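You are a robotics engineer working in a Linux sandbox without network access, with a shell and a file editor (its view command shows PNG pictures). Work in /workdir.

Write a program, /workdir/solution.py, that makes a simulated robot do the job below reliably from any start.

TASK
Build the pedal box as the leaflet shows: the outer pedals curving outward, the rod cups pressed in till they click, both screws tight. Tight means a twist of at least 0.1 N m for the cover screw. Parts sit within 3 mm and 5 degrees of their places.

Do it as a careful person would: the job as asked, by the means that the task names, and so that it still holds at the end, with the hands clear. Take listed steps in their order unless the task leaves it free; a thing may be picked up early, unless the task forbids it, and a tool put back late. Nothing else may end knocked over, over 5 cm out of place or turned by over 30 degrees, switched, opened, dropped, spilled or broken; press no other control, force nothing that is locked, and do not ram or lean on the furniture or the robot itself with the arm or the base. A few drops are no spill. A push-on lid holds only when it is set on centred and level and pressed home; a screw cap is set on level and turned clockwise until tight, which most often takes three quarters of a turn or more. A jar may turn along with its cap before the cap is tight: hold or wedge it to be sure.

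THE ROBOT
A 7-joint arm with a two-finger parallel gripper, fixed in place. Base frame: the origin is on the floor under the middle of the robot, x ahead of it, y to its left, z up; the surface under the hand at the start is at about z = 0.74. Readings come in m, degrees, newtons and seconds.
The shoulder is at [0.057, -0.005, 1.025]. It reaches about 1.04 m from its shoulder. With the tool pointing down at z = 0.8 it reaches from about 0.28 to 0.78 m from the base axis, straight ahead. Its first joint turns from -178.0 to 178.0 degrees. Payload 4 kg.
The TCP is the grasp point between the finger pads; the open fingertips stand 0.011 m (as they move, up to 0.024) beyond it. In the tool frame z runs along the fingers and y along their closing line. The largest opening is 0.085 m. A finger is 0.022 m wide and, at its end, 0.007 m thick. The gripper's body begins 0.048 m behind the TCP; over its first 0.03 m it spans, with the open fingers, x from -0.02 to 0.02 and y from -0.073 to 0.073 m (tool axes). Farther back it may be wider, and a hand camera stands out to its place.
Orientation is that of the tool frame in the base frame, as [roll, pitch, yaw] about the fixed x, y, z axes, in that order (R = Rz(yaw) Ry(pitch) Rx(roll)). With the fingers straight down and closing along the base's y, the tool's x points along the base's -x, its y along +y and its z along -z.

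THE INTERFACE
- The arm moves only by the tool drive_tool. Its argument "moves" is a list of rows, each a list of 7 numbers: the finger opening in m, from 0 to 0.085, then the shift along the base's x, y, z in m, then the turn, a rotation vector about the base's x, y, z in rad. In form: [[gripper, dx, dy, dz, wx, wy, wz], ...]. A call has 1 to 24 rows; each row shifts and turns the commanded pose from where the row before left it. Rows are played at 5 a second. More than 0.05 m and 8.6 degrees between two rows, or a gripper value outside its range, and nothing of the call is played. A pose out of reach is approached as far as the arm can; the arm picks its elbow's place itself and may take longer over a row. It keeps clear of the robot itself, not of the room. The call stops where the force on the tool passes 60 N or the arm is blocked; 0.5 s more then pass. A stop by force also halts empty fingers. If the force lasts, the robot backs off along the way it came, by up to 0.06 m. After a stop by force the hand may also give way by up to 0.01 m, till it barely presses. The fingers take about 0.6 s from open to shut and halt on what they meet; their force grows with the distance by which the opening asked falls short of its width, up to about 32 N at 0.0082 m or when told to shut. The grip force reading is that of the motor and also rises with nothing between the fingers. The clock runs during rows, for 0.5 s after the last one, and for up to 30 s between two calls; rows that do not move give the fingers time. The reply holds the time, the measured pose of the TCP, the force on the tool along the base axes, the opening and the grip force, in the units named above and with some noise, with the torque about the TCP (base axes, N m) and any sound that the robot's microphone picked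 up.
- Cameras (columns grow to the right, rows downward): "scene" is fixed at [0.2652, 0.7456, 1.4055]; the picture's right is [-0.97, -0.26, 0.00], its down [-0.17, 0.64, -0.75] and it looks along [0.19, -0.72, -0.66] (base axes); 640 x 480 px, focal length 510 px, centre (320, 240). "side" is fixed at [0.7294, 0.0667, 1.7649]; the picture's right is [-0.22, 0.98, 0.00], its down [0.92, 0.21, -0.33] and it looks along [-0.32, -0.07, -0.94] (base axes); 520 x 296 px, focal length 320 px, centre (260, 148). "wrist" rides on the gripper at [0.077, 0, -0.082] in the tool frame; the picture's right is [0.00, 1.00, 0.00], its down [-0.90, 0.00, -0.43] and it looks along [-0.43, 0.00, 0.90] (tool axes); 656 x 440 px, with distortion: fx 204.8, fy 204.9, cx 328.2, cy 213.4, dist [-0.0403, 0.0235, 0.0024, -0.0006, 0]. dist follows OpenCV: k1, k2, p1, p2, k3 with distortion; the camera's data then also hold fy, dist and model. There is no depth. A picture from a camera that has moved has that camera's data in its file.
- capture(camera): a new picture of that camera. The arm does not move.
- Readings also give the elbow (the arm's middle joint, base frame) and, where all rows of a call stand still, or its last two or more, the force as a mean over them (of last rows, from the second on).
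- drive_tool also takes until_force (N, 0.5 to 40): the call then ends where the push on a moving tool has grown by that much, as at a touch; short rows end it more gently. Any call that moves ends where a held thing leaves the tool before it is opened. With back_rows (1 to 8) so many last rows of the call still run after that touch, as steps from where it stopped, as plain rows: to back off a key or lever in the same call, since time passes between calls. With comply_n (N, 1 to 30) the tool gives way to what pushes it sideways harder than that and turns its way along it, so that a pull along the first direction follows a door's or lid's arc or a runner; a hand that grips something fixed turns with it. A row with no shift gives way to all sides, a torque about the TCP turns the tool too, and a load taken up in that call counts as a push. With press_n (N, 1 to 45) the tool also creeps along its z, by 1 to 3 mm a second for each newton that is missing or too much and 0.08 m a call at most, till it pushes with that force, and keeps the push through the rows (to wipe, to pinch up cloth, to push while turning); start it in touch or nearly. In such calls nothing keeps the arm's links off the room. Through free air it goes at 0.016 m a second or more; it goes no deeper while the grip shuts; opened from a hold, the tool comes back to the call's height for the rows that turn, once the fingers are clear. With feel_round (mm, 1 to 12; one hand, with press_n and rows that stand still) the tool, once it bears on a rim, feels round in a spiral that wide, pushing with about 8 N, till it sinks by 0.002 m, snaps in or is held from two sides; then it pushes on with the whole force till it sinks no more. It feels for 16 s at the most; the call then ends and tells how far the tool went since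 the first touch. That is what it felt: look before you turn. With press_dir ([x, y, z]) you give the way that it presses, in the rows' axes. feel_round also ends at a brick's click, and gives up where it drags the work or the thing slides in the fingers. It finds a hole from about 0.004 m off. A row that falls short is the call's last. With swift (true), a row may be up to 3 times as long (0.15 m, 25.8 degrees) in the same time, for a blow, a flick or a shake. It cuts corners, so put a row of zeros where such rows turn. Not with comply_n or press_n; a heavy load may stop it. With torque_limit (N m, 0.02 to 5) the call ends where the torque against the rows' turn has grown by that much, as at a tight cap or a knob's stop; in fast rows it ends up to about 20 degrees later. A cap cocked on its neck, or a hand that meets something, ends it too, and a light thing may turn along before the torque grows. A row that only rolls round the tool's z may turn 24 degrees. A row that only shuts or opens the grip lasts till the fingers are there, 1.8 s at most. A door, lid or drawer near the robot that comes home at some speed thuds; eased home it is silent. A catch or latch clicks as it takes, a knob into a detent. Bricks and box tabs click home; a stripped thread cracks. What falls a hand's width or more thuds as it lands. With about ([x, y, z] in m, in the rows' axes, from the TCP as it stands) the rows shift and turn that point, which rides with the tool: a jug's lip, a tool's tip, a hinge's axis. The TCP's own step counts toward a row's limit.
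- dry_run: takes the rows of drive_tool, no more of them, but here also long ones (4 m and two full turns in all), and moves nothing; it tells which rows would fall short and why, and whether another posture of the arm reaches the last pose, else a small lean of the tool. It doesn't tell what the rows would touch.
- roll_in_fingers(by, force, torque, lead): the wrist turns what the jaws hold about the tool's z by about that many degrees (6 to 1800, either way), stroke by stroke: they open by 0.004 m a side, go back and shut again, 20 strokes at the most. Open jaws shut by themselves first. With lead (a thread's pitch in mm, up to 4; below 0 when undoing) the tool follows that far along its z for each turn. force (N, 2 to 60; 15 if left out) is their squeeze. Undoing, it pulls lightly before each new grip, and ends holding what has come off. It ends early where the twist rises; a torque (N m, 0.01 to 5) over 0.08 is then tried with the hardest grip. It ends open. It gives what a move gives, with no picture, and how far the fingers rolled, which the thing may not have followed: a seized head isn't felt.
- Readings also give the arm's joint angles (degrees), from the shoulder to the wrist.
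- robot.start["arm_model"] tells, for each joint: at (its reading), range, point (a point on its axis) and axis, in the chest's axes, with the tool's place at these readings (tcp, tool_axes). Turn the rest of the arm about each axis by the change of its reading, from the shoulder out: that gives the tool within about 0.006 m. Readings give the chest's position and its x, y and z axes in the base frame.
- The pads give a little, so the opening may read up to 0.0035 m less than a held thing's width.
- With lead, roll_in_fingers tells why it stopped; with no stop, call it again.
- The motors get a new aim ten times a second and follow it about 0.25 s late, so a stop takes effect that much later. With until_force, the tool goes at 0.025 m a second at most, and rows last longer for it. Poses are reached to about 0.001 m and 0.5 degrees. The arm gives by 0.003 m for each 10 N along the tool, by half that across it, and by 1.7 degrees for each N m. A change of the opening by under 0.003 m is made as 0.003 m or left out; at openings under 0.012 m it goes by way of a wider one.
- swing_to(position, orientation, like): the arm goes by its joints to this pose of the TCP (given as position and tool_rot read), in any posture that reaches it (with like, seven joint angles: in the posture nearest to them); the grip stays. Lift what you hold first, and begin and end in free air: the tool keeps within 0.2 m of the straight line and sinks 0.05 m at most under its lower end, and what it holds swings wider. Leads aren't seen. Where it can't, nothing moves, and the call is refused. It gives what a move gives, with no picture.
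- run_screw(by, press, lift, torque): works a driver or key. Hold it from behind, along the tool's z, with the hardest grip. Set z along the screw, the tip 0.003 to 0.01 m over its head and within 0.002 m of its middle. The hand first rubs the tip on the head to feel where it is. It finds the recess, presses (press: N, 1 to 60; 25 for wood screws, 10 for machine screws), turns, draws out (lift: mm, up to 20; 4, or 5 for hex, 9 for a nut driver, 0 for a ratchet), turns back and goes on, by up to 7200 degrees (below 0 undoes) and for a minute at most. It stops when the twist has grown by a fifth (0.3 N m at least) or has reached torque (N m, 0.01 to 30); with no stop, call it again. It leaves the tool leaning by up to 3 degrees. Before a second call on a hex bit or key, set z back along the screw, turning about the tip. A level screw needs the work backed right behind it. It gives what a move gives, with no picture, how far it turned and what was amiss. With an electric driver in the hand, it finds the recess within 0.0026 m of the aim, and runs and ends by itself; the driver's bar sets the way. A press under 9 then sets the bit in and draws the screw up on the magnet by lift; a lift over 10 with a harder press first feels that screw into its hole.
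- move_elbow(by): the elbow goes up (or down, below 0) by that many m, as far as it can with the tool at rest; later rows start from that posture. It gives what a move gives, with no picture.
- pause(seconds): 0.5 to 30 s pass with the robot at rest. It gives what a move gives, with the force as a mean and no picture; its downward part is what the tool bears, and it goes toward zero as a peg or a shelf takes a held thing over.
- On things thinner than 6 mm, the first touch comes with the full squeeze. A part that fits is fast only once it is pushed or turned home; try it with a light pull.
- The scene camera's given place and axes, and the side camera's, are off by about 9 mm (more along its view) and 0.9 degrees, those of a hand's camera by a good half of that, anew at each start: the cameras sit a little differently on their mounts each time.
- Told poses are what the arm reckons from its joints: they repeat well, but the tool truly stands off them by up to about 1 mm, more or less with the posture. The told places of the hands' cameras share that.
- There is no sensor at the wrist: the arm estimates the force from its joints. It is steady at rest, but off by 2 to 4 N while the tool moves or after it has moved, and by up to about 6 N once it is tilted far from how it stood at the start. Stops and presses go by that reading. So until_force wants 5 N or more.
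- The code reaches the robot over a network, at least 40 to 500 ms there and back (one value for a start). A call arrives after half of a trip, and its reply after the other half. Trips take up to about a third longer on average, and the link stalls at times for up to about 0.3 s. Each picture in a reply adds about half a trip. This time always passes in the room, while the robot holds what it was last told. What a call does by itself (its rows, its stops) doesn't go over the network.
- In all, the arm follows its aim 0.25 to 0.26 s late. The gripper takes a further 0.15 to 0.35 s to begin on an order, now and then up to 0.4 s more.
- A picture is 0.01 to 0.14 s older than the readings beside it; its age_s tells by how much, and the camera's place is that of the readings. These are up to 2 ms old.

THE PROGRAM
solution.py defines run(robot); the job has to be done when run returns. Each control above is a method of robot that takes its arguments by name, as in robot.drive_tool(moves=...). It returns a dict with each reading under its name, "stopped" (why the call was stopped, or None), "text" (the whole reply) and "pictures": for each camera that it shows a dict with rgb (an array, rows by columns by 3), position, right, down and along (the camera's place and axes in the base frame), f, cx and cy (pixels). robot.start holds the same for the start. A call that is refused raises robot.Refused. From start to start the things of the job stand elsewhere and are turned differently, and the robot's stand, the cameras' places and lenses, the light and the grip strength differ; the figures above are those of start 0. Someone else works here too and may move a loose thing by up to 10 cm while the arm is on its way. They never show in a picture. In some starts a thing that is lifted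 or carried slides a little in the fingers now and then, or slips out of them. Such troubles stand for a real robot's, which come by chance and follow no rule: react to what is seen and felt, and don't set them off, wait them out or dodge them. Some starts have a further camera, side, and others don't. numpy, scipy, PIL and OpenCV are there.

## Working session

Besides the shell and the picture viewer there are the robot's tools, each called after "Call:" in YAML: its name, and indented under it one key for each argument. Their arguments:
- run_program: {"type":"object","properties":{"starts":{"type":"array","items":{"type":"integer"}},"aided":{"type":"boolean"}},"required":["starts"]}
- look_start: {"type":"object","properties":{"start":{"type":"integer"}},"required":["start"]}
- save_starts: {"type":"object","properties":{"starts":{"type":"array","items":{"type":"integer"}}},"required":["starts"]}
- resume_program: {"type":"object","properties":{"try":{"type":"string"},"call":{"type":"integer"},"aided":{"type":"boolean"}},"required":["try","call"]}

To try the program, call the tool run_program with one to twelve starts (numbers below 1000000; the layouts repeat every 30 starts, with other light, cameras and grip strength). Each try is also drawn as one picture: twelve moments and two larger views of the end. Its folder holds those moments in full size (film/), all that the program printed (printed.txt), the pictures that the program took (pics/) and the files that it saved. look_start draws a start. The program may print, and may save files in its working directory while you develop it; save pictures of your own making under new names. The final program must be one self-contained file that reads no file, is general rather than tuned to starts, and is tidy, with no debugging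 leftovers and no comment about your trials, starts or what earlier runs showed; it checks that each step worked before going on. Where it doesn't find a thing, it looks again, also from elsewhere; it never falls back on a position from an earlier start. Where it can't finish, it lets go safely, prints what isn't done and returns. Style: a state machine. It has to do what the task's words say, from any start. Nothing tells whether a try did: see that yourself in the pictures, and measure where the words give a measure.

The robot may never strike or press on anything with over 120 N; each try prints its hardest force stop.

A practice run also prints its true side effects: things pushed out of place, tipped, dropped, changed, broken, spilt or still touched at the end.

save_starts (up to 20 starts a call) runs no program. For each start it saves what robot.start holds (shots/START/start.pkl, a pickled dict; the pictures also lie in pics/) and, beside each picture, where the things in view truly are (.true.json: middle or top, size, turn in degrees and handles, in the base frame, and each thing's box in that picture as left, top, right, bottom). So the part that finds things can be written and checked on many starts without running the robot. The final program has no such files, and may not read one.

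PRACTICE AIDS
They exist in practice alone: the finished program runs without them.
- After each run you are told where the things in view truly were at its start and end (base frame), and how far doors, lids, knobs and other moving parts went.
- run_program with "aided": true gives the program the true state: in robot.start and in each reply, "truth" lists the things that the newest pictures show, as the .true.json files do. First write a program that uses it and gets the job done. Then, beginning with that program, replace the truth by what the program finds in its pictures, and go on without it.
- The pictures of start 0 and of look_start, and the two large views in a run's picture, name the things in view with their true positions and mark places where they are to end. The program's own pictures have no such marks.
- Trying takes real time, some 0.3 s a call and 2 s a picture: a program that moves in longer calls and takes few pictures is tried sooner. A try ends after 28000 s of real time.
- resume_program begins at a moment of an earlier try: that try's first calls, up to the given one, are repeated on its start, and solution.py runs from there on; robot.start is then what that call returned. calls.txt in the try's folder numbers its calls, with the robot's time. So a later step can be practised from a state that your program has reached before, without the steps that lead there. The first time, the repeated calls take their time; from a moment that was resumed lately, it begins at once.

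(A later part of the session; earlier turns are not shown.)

```bash
cd /workdir/dev; cat m6_plan.py m7_arm.py m8_hand.py
```

```text
# ---------------------------------------------------------------- planning

MARGINS = (0, 2, 4, 8, 14)
CRAMPING = (math.inf, 14, 5, 2, 0.6, 0)
CRUISE = 0.075
FLATTEST = -0.55
STROKE = 120
OPEN_SEATS = {CUP: PEDAL_SEATS[1] @ CUP_SEAT, SCREW: pose((0.116, 0, 0.085))}


@lru_cache(maxsize=None)
def hand_points(opening_mm):
    return hand_shape(opening_mm).cloud(lambda p: 0.0025 if p[2] > -0.02 else 0.005 if p[2] > -0.09 else 0.014)


class Room:
    """Heights of the clutter and of a scene, widened by each of the MARGINS (mm)."""

    def __init__(self, scene, clutter):
        heights = relief(scene, 0.001)
        heights = np.maximum(heights, cv2.resize(clutter, heights.shape[::-1], interpolation=cv2.INTER_NEAREST))
        widened = [cv2.dilate(heights, disc(margin)) for margin in MARGINS]
        self.levels = np.stack([h + (h > 0) * np.float32(margin / 3000) for h, margin in zip(widened, MARGINS)], axis=-1)

    def gaps(self, points):
        """How far points are above what lies under them, for each margin."""
        cells = np.clip(((points[..., :2] - CORNER) * 1000 + 0.5).astype(int), 0, np.array(self.levels.shape[:2]) - 1)
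        return points[..., 2:] - TABLE - self.levels[cells[..., 0], cells[..., 1]]

    def rise(self, points):
        """How far points have to rise to travel freely."""
        return max(TABLE + CRUISE - points[:, 2].min(), 0.012 - self.gaps(points)[:, -1].min())

    def cramping(self, T, opening):
        """A price for how near the hand comes to anything; its body has to keep farther off than its fingers."""
        points = hand_points(round(opening * 1000))
        gaps, fingers = self.gaps(apply(T, points)), points[:, 2] > -0.06
        clear = (gaps[fingers].min(axis=0) > 0).sum(), (gaps[~fingers].min(axis=0) > 0.004).sum()
        return CRAMPING[max(0, min(clear[0], clear[1] - (clear[1] < len(MARGINS))))]

    def above(self, T, points):
        """The pose straight over T from which the tool's `points` travel freely."""
        return shifted(T, max(0, self.rise(apply(T, points))) * Z)


@dataclass
class Move:
    """A way to carry a thing: the tool's pose and opening to take it, its pose in the tool, and where it goes."""
    thing: Thing
    origin: np.ndarray
    grasp: np.ndarray
    opening: float
    hold: np.ndarray
    goal: np.ndarray
    goals: list
    taking: float
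    cost: float


def seat_poses(kind, T):
    """The poses in which a thing fills the seat T, as goals that cost nothing."""
    return [(0, T @ pose(R=rot(Z, yaw))) for yaw in range(0, 360, 15 if kind.round else 180 if kind is COVER else 360)]


def feet_zone(box, margin):
    """The cells under the feet of the fitted pedals."""
    local = apply(inv(box.T), bench_grid(CELL, TABLE))
    return (np.abs(local[..., 0]) < 0.1 + margin) & (local[..., 1] < 0) & (local[..., 1] > -0.15 - margin)


class Planner:
    """Finds ways to take one thing and to set it down."""

    def __init__(self, world, arm, thing):
        self.world, self.arm, self.thing, self.kind = world, arm, thing, thing.kind
        self.room = Room(world.scene(thing), world.clutter)
        self.release = self.kind.width + 0.005

    def strain(self, T, *openings):
        """A price for having the hand at T."""
        if T[2, 2] > FLATTEST or math.isinf(cramping := max(self.room.cramping(T, opening) for opening in openings)):
            return math.inf
        posture = self.arm.posture(shifted(T, CRUISE * Z), T)
        return cramping + posture[0] if posture else math.inf

    def approaches(self, T):
        """Axes of the tool whose pads would close on the thing at T, each with a price."""
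        if not self.kind.round:
            yaws = heading(T[:3, :3] @ self.kind.across) + np.array([-90, 90])
        else:
            yaws = range(0, 360, 15) if abs(T[2, 2]) > 0.9 else heading(T[:3, 2]) + np.array([0, 180])
        return [(abs(roll) / 2, hand_axes(yaw, lean) @ rot(X, roll))
                for yaw in yaws for lean in self.kind.leans for roll in self.kind.rolls]

    def squared(self, T, closing):
        """The thing's pose once pads that close along `closing` have lined it up."""
        if self.kind.round:
            x = unit(np.cross(closing, T[:3, 2]))
            R = np.array([x, closing, np.cross(x, closing)]).T
        else:
            across = T[:3, :3] @ self.kind.across
            R = Rotation.from_rotvec(np.cross(across, closing * np.sign(across @ closing))).as_matrix() @ T[:3, :3]
        middle = self.kind.contacts.mean(axis=0)
        return pose(apply(T, middle) - R @ middle, R)

    def seat_pads(self, T, R, opening):
        """Where the TCP should be, with the tool's axes R, for the pads to cover the contacts best; and a price."""
        tip, contacts = fingertip(self.kind.width), apply(T, self.kind.contacts)
        x, z = (v.ravel() for v in np.meshgrid(np.arange(-0.01, 0.0101, 0.0005), np.arange(tip - 0.02, tip, 0.0005)))
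        places = contacts.mean(axis=0) - np.outer(x, R[:, 0]) - np.outer(z, R[:, 2])
        local = (contacts - places[:, None]) @ R
        depth = np.minimum(0.011 - np.abs(local[..., 0]), tip - local[..., 2]).min(axis=1)
        tips = places[:, None] + [R @ (u, side * (opening / 2 + v), tip) for u in (-0.011, 0, 0.011) for v in (0, 0.0075) for side in (-1, 1)]
        clear = (self.room.gaps(tips).min(axis=1) > 0.0007).sum(axis=1)
        price = np.maximum(0, 0.006 - depth) ** 2 * 1.2e5 + np.abs(x) * 20 + (tip - z) * 10
        price[(depth < 0.0012) | (apply(inv(T), tips)[..., 2].min(axis=1) < self.kind.floor)] = math.inf
        k = np.argmin(price + np.array(CRAMPING)[clear])
        return places[k], price[k]

    def best(self, T, goals, ends=None):
        """The cheapest Move from T to one of the goals, which are pairs of a price and a pose; or None."""
        ends, best, least = {} if ends is None else ends, None, math.inf
        ups = np.array([goal[2, :3] for _, goal in goals])
        for price, R in self.approaches(T) if goals else ():
            held = self.squared(T, R[:, 1])
            if (ups @ held[:3, :3].T @ R[:, 2]).min() > FLATTEST:
                continue
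            for gap, fee in ((0.005, 0), (0.0025, 1.5)):
                opening = self.kind.width + 2 * gap
                place, shallow = self.seat_pads(held, R, opening)
                grasp, taking = pose(place, R), price + fee + shallow
                if taking >= least or (taking := taking + self.strain(grasp, opening, self.kind.width)) >= least:
                    continue
                hold = inv(grasp) @ held
                key = (hold.round(3) + 0).tobytes()
                if key not in ends:
                    ends[key] = self.end(hold, goals)
                placing, goal = ends[key]
                if taking + placing < least:
                    least = taking + placing
                    best = Move(self.thing, T, grasp, opening, hold, goal, goals, taking, least)
        return best

    def end(self, hold, goals):
        """The cheapest of the goals for a thing that is held so, with its price."""
        least, choice = math.inf, None
        for price, goal in sorted(goals, key=lambda goal: goal[0]):
            tool = goal @ inv(hold)
            price += 3 * max(0, tool[2, 2] + 0.95) + 10 * max(0, tool[2, 2] + 0.8) * (tool[2, 0] < 0)
            if price < least and (price := price + self.strain(tool, self.release, self.kind.width)) < least:
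                least, choice = price, goal
        return least, choice

    def stroke(self, tip, hold):
        """The upright driver's axes from which the arm turns it clockwise by STROKE with the most to spare, wherever
        it puts its elbow; and the posture for that."""
        kinematics, turns = self.arm.kinematics, [rot(Z, -yaw) for yaw in range(0, 360, 15)]
        q = np.zeros((len(turns), 6, 7))
        for row, R in zip(q, turns):
            tool = pose(tip, R) @ inv(hold)
            postures = kinematics.postures(tool, np.radians([-20, 0, 20]))
            if postures is not None and math.isfinite(self.room.cramping(tool, self.kind.width)):
                row[:] = postures
        steady = np.abs(q - np.roll(q, -1, axis=0)).max(axis=2) < 60
        spare = (np.minimum(kinematics.spare(q), np.abs(q[..., 5]) - 20) - 90 * ~steady).reshape(-1, 2, 3).min(axis=2)
        spare = np.min([np.roll(spare, -k, axis=0) for k in range(STROKE // 15 + 1)], axis=0)
        k, side = np.unravel_index(spare.argmax(), spare.shape)
        return turns[k], q[k, 3 * side + 1], spare.max()

    def sites(self):
        """Goals on the bare table, clear of the pedals' feet, from which the thing can go on to its seat."""
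        world, kind = self.world, self.kind
        small = kind not in LARGE
        taken = world.footprint(0, self.thing) | (world.clutter > 0) | world.beyond | feet_zone(world.one(BOX), 0.01 * small)
        space = np.pad(ndimage.distance_transform_edt(np.pad(~taken, 1))[1:-1, 1:-1] * CELL, 90)
        outline = apply(kind.rest, kind.shape.cloud(lambda _: 0.012))[:, :2]
        outline = np.unique((outline / 0.008).round(), axis=0) * 0.008
        cells = np.argwhere(~taken[::4, ::4]) * 4
        places = CORNER + cells * CELL
        penalty = 0.03 * np.linalg.norm(places - self.thing.T[:2, 3], axis=1) + 0.3 * np.maximum(0, np.linalg.norm(places, axis=1) - 0.7)
        goals = []
        for yaw in range(0, 360, 20 if small else 10):
            offsets = (outline @ rot(Z, yaw)[:2, :2].T / CELL).round().astype(int) + 90
            gaps = space[cells[:, :1] + offsets[:, 0], cells[:, 1:] + offsets[:, 1]].min(axis=1)
            scores = np.where(gaps > 0.007, np.minimum(gaps, 0.04 if small else 0.025) - penalty, -np.inf)
            for _ in range(4):
                k = scores.argmax()
                if np.isfinite(scores[k]):
                    goals.append((100 * (0.04 - scores[k]), flat_pose(*places[k], yaw) @ kind.rest))
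                    scores[np.linalg.norm(places - places[k], axis=1) < 0.07] = -np.inf
        if kind not in OPEN_SEATS:
            return goals
        seats, ends = seat_poses(kind, world.one(BOX).T @ OPEN_SEATS[kind]), {}
        return [(price + onward.cost, goal @ pose(R=rot(Z, spin))) for price, goal in goals
                if (onward := self.best(goal, seats, ends)) for spin in (0, 180)]


# ---------------------------------------------------------------- moving the arm

TIGHT = 0.35


class Arm:
    """The robot's moves and its latest readings."""

    def __init__(self, robot):
        self.robot, self.kinematics, self.camera = robot, Kinematics(robot.start), Camera()
        self.snaps = 0
        self.note(robot.start)
        self.grip = min(self.opening, 0.085)

    def note(self, reply):
        self.reply = reply
        self.snaps += "snap" in reply["text"]
        self.T = pose(reply["position"], Rotation.from_euler("xyz", reply["tool_rot"], degrees=True).as_matrix())
        self.joints, self.opening = np.array(reply["joint angles"]), reply["gripper_width"]

    def posture(self, *poses):
        return self.kinematics.best(self.joints, *poses)

    def look(self):
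        self.note(self.robot.pause(seconds=0.5))
        return View(self.camera, self.robot.capture(camera="wrist")["pictures"]["wrist"], self.T, self.opening)

    def drive(self, steps, **options):
        """Play rows of shifts and turns; tells whether all of them were played."""
        rows = [[self.grip, *map(float, step)] for step in steps]
        for k in range(0, len(rows), 24):
            self.note(self.robot.drive_tool(moves=rows[k:k + 24], **options))
            if self.reply["stopped"] or "out of reach" in self.reply["text"]:
                return False
        return True

    def move(self, T, step=0.025, **options):
        """Go straight to a pose; tells whether nothing stopped the tool."""
        way = np.r_[T[:3, 3] - self.T[:3, 3], turn_between(self.T, T)]
        count = math.ceil(max(np.linalg.norm(way[:3]) / step, np.linalg.norm(way[3:]) / 0.1, 1e-3))
        return self.drive([way / count] * count, **options)

    def settle(self, T):
        """Go carefully to a pose in free air, and trim what is left over."""
        for _ in range(3):
            way = np.linalg.norm(T[:3, 3] - self.T[:3, 3])
            if way < 0.0003 and np.linalg.norm(turn_between(self.T, T)) < 0.003:
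                return
            if not (self.move(T, 0.005, until_force=9) if way > 0.002 else self.move(T)):
                raise Trouble(f"the hand was stopped short of its aim ({self.reply['stopped'] or 'out of reach'})")

        self.grip = opening
        self.drive(np.zeros((2, 6)))

    def press(self, force):
        """Push straight down for a moment."""
        self.drive(np.zeros((8, 6)), press_n=force, press_dir=[0, 0, -1])

    def roll(self, degrees):
        """Roll what stands between the fingers clockwise; tells how far they rolled and whether that ended early."""
        self.note(self.robot.roll_in_fingers(by=degrees, force=15, torque=0.12, lead=0.3))
        return self.reply.get("fingers rolled", 0), bool(self.reply["stopped"])

    def twist(self, degrees, tip):
        """Press down and turn about the upright through a point; tells whether the twist rose to TIGHT."""
        self.press(12)
        self.drive([[0, 0, 0, 0, 0, math.radians(degrees) / 24]] * 24, about=(tip - self.T[:3, 3]).tolist(),
                   press_n=12, press_dir=[0, 0, -1], torque_limit=TIGHT)
        return "torque" in (self.reply["stopped"] or "")

    def swing(self, T, joints):
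        angles = Rotation.from_matrix(T[:3, :3]).as_euler("xyz", degrees=True)
        try:
            self.note(self.robot.swing_to(position=T[:3, 3].tolist(), orientation=angles.tolist(), like=joints.tolist()))
        except self.robot.Refused:
            self.move(T)
        if self.reply["stopped"] or np.linalg.norm(self.T[:3, 3] - T[:3, 3]) > 0.02:
            raise Trouble(f"the arm was stopped on its way ({self.reply['stopped'] or 'out of reach'})")

    def travel(self, T, joints, room, points):
        """Swing to a pose by the joints, raising the shoulder as far as it takes to keep `points` of the tool clear."""
        def route(lift, step):
            up = np.eye(7)[1] * lift
            corners = [self.joints, self.joints - up, joints - up, joints]
            return np.concatenate([np.linspace(a, b, math.ceil(np.abs(b - a).max() / step) + 1)[1:]
                                   for a, b in zip(corners, corners[1:])] + [[joints]])

        def shortfall(lift):
            _, _, places, axes = self.kinematics.forward(route(lift, 4))
            return max(room.rise(points @ R.T + place) for place, R in zip(places, axes))

        lift = next((lift for lift in (0, 4, 8, 14, 22, 32, 45) if shortfall(lift) < 0.009), None)
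        if lift is None:
            raise Trouble("the arm has no clear way")
        stations = route(lift, 50)[:-2]
        for q, place, R in zip(stations, *self.kinematics.forward(stations)[2:]):
            self.swing(pose(place, R), q)
        self.swing(T, joints)


# ---------------------------------------------------------------- handling things

LOOKOUTS = [(0.44, 0.46, 270, 0), (0.50, 0.30, 270, 25), (0.40, 0.12, 270, -10), (0.52, -0.05, 270, 0),
            (0.46, -0.2, 180, -10), (0.46, 0.03, 180, -10), (0.46, 0.26, 180, -10), (0.46, 0.48, 190, -10),
            (0.66, 0.46, 190, -20), (0.70, 0.24, 180, -20), (0.72, 0.02, 180, -20), (0.70, -0.2, 170, -20),
            (0.50, -0.14, 90, 30), (0.42, 0.1, 90, 0), (0.52, 0.32, 90, 0), (0.52, 0.08, 150, -45)]
EYE = np.array([0.077, 0, -0.082])
SIGHTS = np.array([rot(Y, ahead) @ rot(X, aside) @ Z for ahead in (-22, -8, 6) for aside in (-38, -20, 0, 20, 38)])
JUST_TAKEN = (0.002, 0.0003, 0.0007, 0.01, 0.04, 0.01)
CARRIED = (0.001, 0.0003, 0.001, 0.01, 0.04, 0.01)
SETTLED = (0.002, 0.002, 0.001, 0.02, 0.02, 0.03)
UPRIGHT = (0.0007, 0.0007, 0.003, 0.02, 0.02, 0)
PROBES = [0 * X] + [0.0013 * level(a) for a in (0, 180, 90, 270)] + [0.0023 * level(a) for a in (45, 225, 135, 315, 0, 180, 90, 270)]
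# Heights over a seat (m): where a part is sure to be clear of it, where it counts as in, and where it is let go.
ENTRIES = {FELT: (0.008, 0.002, 0), CUP: (0.012, 0.0065, 0), SCREW: (0.013, 0.003, 0.0105), COVER: (0.014, 0.003, 0),
           **dict.fromkeys(PEDALS, (0.031, 0.003, 0))}
STANDING = 0.005
RECESS = 0.0025


class Hand:
    """Looks at things, takes them and sets them down, keeping the world up to date."""

    def __init__(self, arm, world):
        self.arm, self.world = arm, world
        self.load = None

    @property
    def room(self):
        return Room(self.world.scene(self.load and self.load.thing), self.world.clutter)

    @property
    def points(self):
        """The hand and its load, in the tool's frame."""
        points = hand_points(round(max(self.arm.opening, 0.01) * 1000))
        return np.r_[points, apply(self.load.hold, self.load.thing.shape.cloud(lambda _: 0.01))] if self.load else points

    def check_load(self):
        if self.load and self.arm.opening < self.load.thing.kind.reading[0]:
            name, self.load = self.load.thing.kind.name, None
            raise Trouble(f"the {name} is not between the fingers")

    def lift(self):
        top = self.room.above(self.arm.T, self.points)
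        self.arm.move(top, 0.012)
        self.check_load()

    def hover(self, T, like=None):
        """Go to the place straight over T from which the hand travels freely, in a posture `like` the given angles."""
        room, points = self.room, self.points
        if room.rise(apply(self.arm.T, points)) > 0.002:
            self.lift()
        top = room.above(T, points)
        posture = self.arm.posture(top, T) if like is None else self.arm.kinematics.best(like, top, T, pull=1 / 30)
        if not posture:
            raise Trouble("a place is out of reach")
        self.arm.travel(top, posture[1], room, points)
        self.check_load()

    def look(self):
        view = self.arm.look()
        self.check_load()
        return view

    def look_round(self, place, R, count):
        """Close views of a place from different sides, with the tool's axes R and neither hand nor load in the way."""
        room, points, stands = self.room, self.points, []
        hidden = np.isfinite(trace([(self.load.thing.shape, self.load.hold)] if self.load else [], EYE, SIGHTS)[0])
        for ray in SIGHTS[~hidden] @ R.T:
            for distance in np.arange(0.11, 0.4, 0.015) if ray[2] < -0.55 else ():
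                T = pose(place - distance * ray - R @ EYE, R)
                if room.rise(apply(T, points)) <= 0:
                    if posture := self.arm.posture(T):
                        covered = room.gaps(place - np.outer(np.arange(0.022, 0.1, 0.004), ray))[:, 0].min() < 0
                        stands.append((ray, T, (0.3 if covered else 1) * ray[2] ** 2 / distance / (2 + posture[0])))
                    break
        chosen = []
        while stands and len(chosen) < count:
            chosen.append(max(stands, key=lambda stand: stand[2] * min([0.6] + [np.linalg.norm(stand[0] - other[0]) for other in chosen])))
        views = []
        for _, T, _ in chosen:
            self.hover(T)
            views.append(self.look())
        if not views:
            raise Trouble("a place cannot be looked at")
        return views

    def survey(self, shift):
        """Views of the whole bench, the first from where the hand is."""
        views = [self.look()] if self.world.things else []
        self.arm.set_grip(0.085)
        for x, y, yaw, lean in LOOKOUTS:
            R = hand_axes(yaw, lean)
            T = pose((x, y, 1.02) + shift - R @ EYE, R)
            if posture := self.arm.posture(T):
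                self.arm.travel(T, posture[1], Room(self.world.scene(), np.full((1, 1), 0.1, np.float32)), self.points)
                views.append(self.look())
        return views

    def take(self, move):
        """Look closely at a thing, grip it and lift it."""
        arm, world, thing = self.arm, self.world, move.thing
        views = self.look_round(thing.middle, move.grasp[:3, :3], 3)
        for other in world.around(thing, 25, BOX, COVER, *PEDALS):
            world.refit(other, views)
        if not world.confirm(thing, views):
            raise Trouble(f"the {thing.kind.name} is not where it was seen")
        move = Planner(world, arm, thing).best(thing.T, move.goals)
        if not move:
            raise Trouble(f"the {thing.kind.name} cannot be gripped as it lies")
        arm.set_grip(move.opening)
        self.hover(move.grasp)
        arm.settle(move.grasp)
        arm.set_grip(0)
        if not thing.kind.reading[0] < arm.opening < thing.kind.reading[1]:
            arm.set_grip(move.opening)
            raise Trouble(f"the fingers did not close on the {thing.kind.name}")
        self.load = move
        self.lift()
        self.study_load(self.look(), JUST_TAKEN)

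    def study_load(self, view, slack):
        """Correct how the load sits in the fingers; a large change has to explain the picture clearly better."""
        load, side = self.load, unit(view.tool[:3, 1] * (1, 1, 0))
        thing, axes = load.thing, np.array([np.cross(side, Z), side, Z]).T
        thing.T = view.tool @ load.hold
        others = self.world.scene(thing)
        before = fit([view], thing.shape, thing.T, np.zeros(6), others, reaches=(2,))[1] or 0
        T, support = fit([view], thing.shape, thing.T, slack, others, axes)
        change = np.linalg.norm(apply(T, thing.shape.middle) - thing.middle)
        if (support or 0) > max(0.35, before + 0.2 * (change > 0.0012)):
            thing.T, load.hold = T, inv(view.tool) @ T

    def let_go(self):
        load, self.load = self.load, None
        load.thing.T = self.arm.T @ load.hold
        self.arm.set_grip(load.thing.kind.width + 0.005)
        self.lift()

    def lower(self, tool, beyond):
        """Go down to a pose, or at most `beyond` it, till two touches agree; gives how high over it the tool ended."""
        heights = [math.inf]
        while len(heights) < 6:
            free = self.arm.move(shifted(tool, -beyond * Z), 0.002, until_force=6)
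            self.check_load()
            heights.append(self.arm.T[2, 3] - tool[2, 3])
            if free or heights[-1] < 0.001 or heights[-2] - heights[-1] < 0.0007:
                break
        return heights[-1]

    def put_down(self, goal):
        """Lay the load on the table."""
        load = self.load
        self.hover(goal @ inv(load.hold))
        self.study_load(self.look(), CARRIED)
        tool = goal @ inv(load.hold)
        self.arm.settle(shifted(tool, 0.006 * Z))
        self.lower(tool, 0.002)
        self.let_go()
        load.thing.T = goal

    def put_back(self):
        """Return the load to where it was taken from."""
        self.lift()
        self.put_down(self.load.origin)

    def find_box(self, place, R):
        """Look at a place on the box, and correct the box's pose and the load's."""
        load = self.load
        views = self.look_round(place, R, 2)
        if load:
            self.study_load(views[-1], CARRIED)
            views = [view.without(load.thing.shape, view.tool @ load.hold) for view in views]
        if not self.world.refit(self.world.one(BOX), views, without=[load.thing] if load else []):
            raise Trouble("the box is not where it was seen")
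        return views

    def put_in(self, base, seat, planned):
        """Set the load into a seat; `planned` is the pose of the base for which its goal was chosen."""
        arm, load, thing = self.arm, self.load, self.load.thing
        clear, home, _ = ENTRIES[thing.kind]
        goal = inv(planned) @ load.goal
        views = self.find_box((base.T @ seat)[:3, 3], (base.T @ goal @ inv(load.hold))[:3, :3])
        if base.base:
            self.world.refit(base, views, SETTLED, without=[thing])
        self.hover(base.T @ goal @ inv(load.hold))
        self.study_load(self.look(), CARRIED)
        for probe in PROBES:
            tool = shifted(base.T @ goal @ inv(load.hold), base.T[:3, :3] @ probe)
            arm.move(shifted(arm.T, max(0, tool[2, 3] + clear - arm.T[2, 3]) * Z))
            arm.settle(shifted(tool, clear * Z))
            if self.lower(tool, 0.003 * (thing.kind is not SCREW)) < home and (thing.kind is not CUP or self.click(tool)):
                break
        else:
            raise Trouble(f"the {thing.kind.name} does not go into its seat")
        self.let_go()
        thing.build_in(base, seat, base.T @ pose(seat[:3, 3] + STANDING * (thing.kind is SCREW) * Z, goal[:3, :3]))
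        if not self.sits(thing, UPRIGHT if thing.kind is SCREW else SETTLED, 0.003):
            thing.build_in(None, None, thing.T)
            raise Trouble(f"the {thing.kind.name} does not sit in its seat")

    def click(self, tool):
        """Press the load down, harder each time as long as it sinks in, till it is heard to snap."""
        snaps = self.arm.snaps
        for force in (10, 18, 22, 26):
            self.arm.press(force)
            if self.arm.snaps > snaps or self.arm.T[2, 3] > tool[2, 3] + 0.003:
                break
        return self.arm.snaps > snaps

    def sits(self, thing, slack, within):
        """Look whether a part that was built in is where it is meant to be."""
        meant = thing.own
        for count in (2, 4):
            views = self.look_round(thing.middle, self.arm.T[:3, :3], count)
            self.world.refit(self.world.one(BOX), views, without=[thing])
            thing.own = meant
            if self.world.refit(thing, views, slack, 0.3) and np.linalg.norm(thing.own[:3, 3] - meant[:3, 3]) < within:
                return True
            thing.own = meant
        return False

    def run_down(self, screw):
        """Roll a standing screw in between the fingertips, till its head is down on the cover."""
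        arm, R = self.arm, hand_axes(heading(screw.middle) + 180)
        arm.set_grip(0.02)
        self.world.refit(screw.base, self.find_box(screw.T[:3, 3], R), SETTLED)
        station = pose(apply(screw.base.T, screw.seat[:3, 3]) + fingertip(0.02) * Z, R)
        self.hover(station)
        arm.settle(shifted(station, 0.012 * Z))
        cover = self.lower(station, 0.003)
        if abs(cover) > 0.003:
            raise Trouble("the fingertips do not come down on the cover beside the screw")
        rolled = 0
        for _ in range(6):
            arm.settle(pose(station[:3, 3] + (cover + 0.001) * Z, hand_axes(heading(arm.T[:3, 1]) - 90)))
            more, stopped = arm.roll(720)
            arm.set_grip(0.02)
            rolled += more
            if stopped and (rolled > 1400 or more < 90):
                break
        self.lift()
        screw.own = screw.seat
        screw.run_down = self.sits(screw, UPRIGHT, 0.0018)
        if not screw.run_down:
            raise Trouble("a screw is not down on the cover")

    def tighten(self, screw):
        """Turn a screw with the driver, stroke by stroke, till the twist rises."""
        arm, load = self.arm, self.load
        R, joints, _ = Planner(self.world, arm, load.thing).stroke(screw.T[:3, 3], load.hold)
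        for probe in [PROBES[0], *PROBES]:
            self.world.refit(screw.base, self.find_box(screw.T[:3, 3], R @ load.hold[:3, :3].T), SETTLED)
            tool = pose(apply(screw.base.T, screw.seat[:3, 3] + probe + RECESS * Z), R) @ inv(load.hold)
            self.hover(tool, joints)
            arm.settle(shifted(tool, 0.008 * Z))
            self.lower(tool, 0.003)
            screw.tight = arm.twist(-STROKE, (arm.T @ load.hold)[:3, 3])
            self.draw_out()
            if screw.tight:
                return
        raise Trouble("a screw does not come tight")

    def draw_out(self):
        """Take the twist off the driver and lift it out of the screw."""
        arm, tip = self.arm, pose((self.arm.T @ self.load.hold)[:3, 3])
        for _ in range(4):
            arm.move(tip @ pose(R=rot(Z, 3)) @ inv(tip) @ arm.T)
            if arm.move(shifted(arm.T, 0.012 * Z), 0.002, until_force=8):
                break
        self.lift()
```

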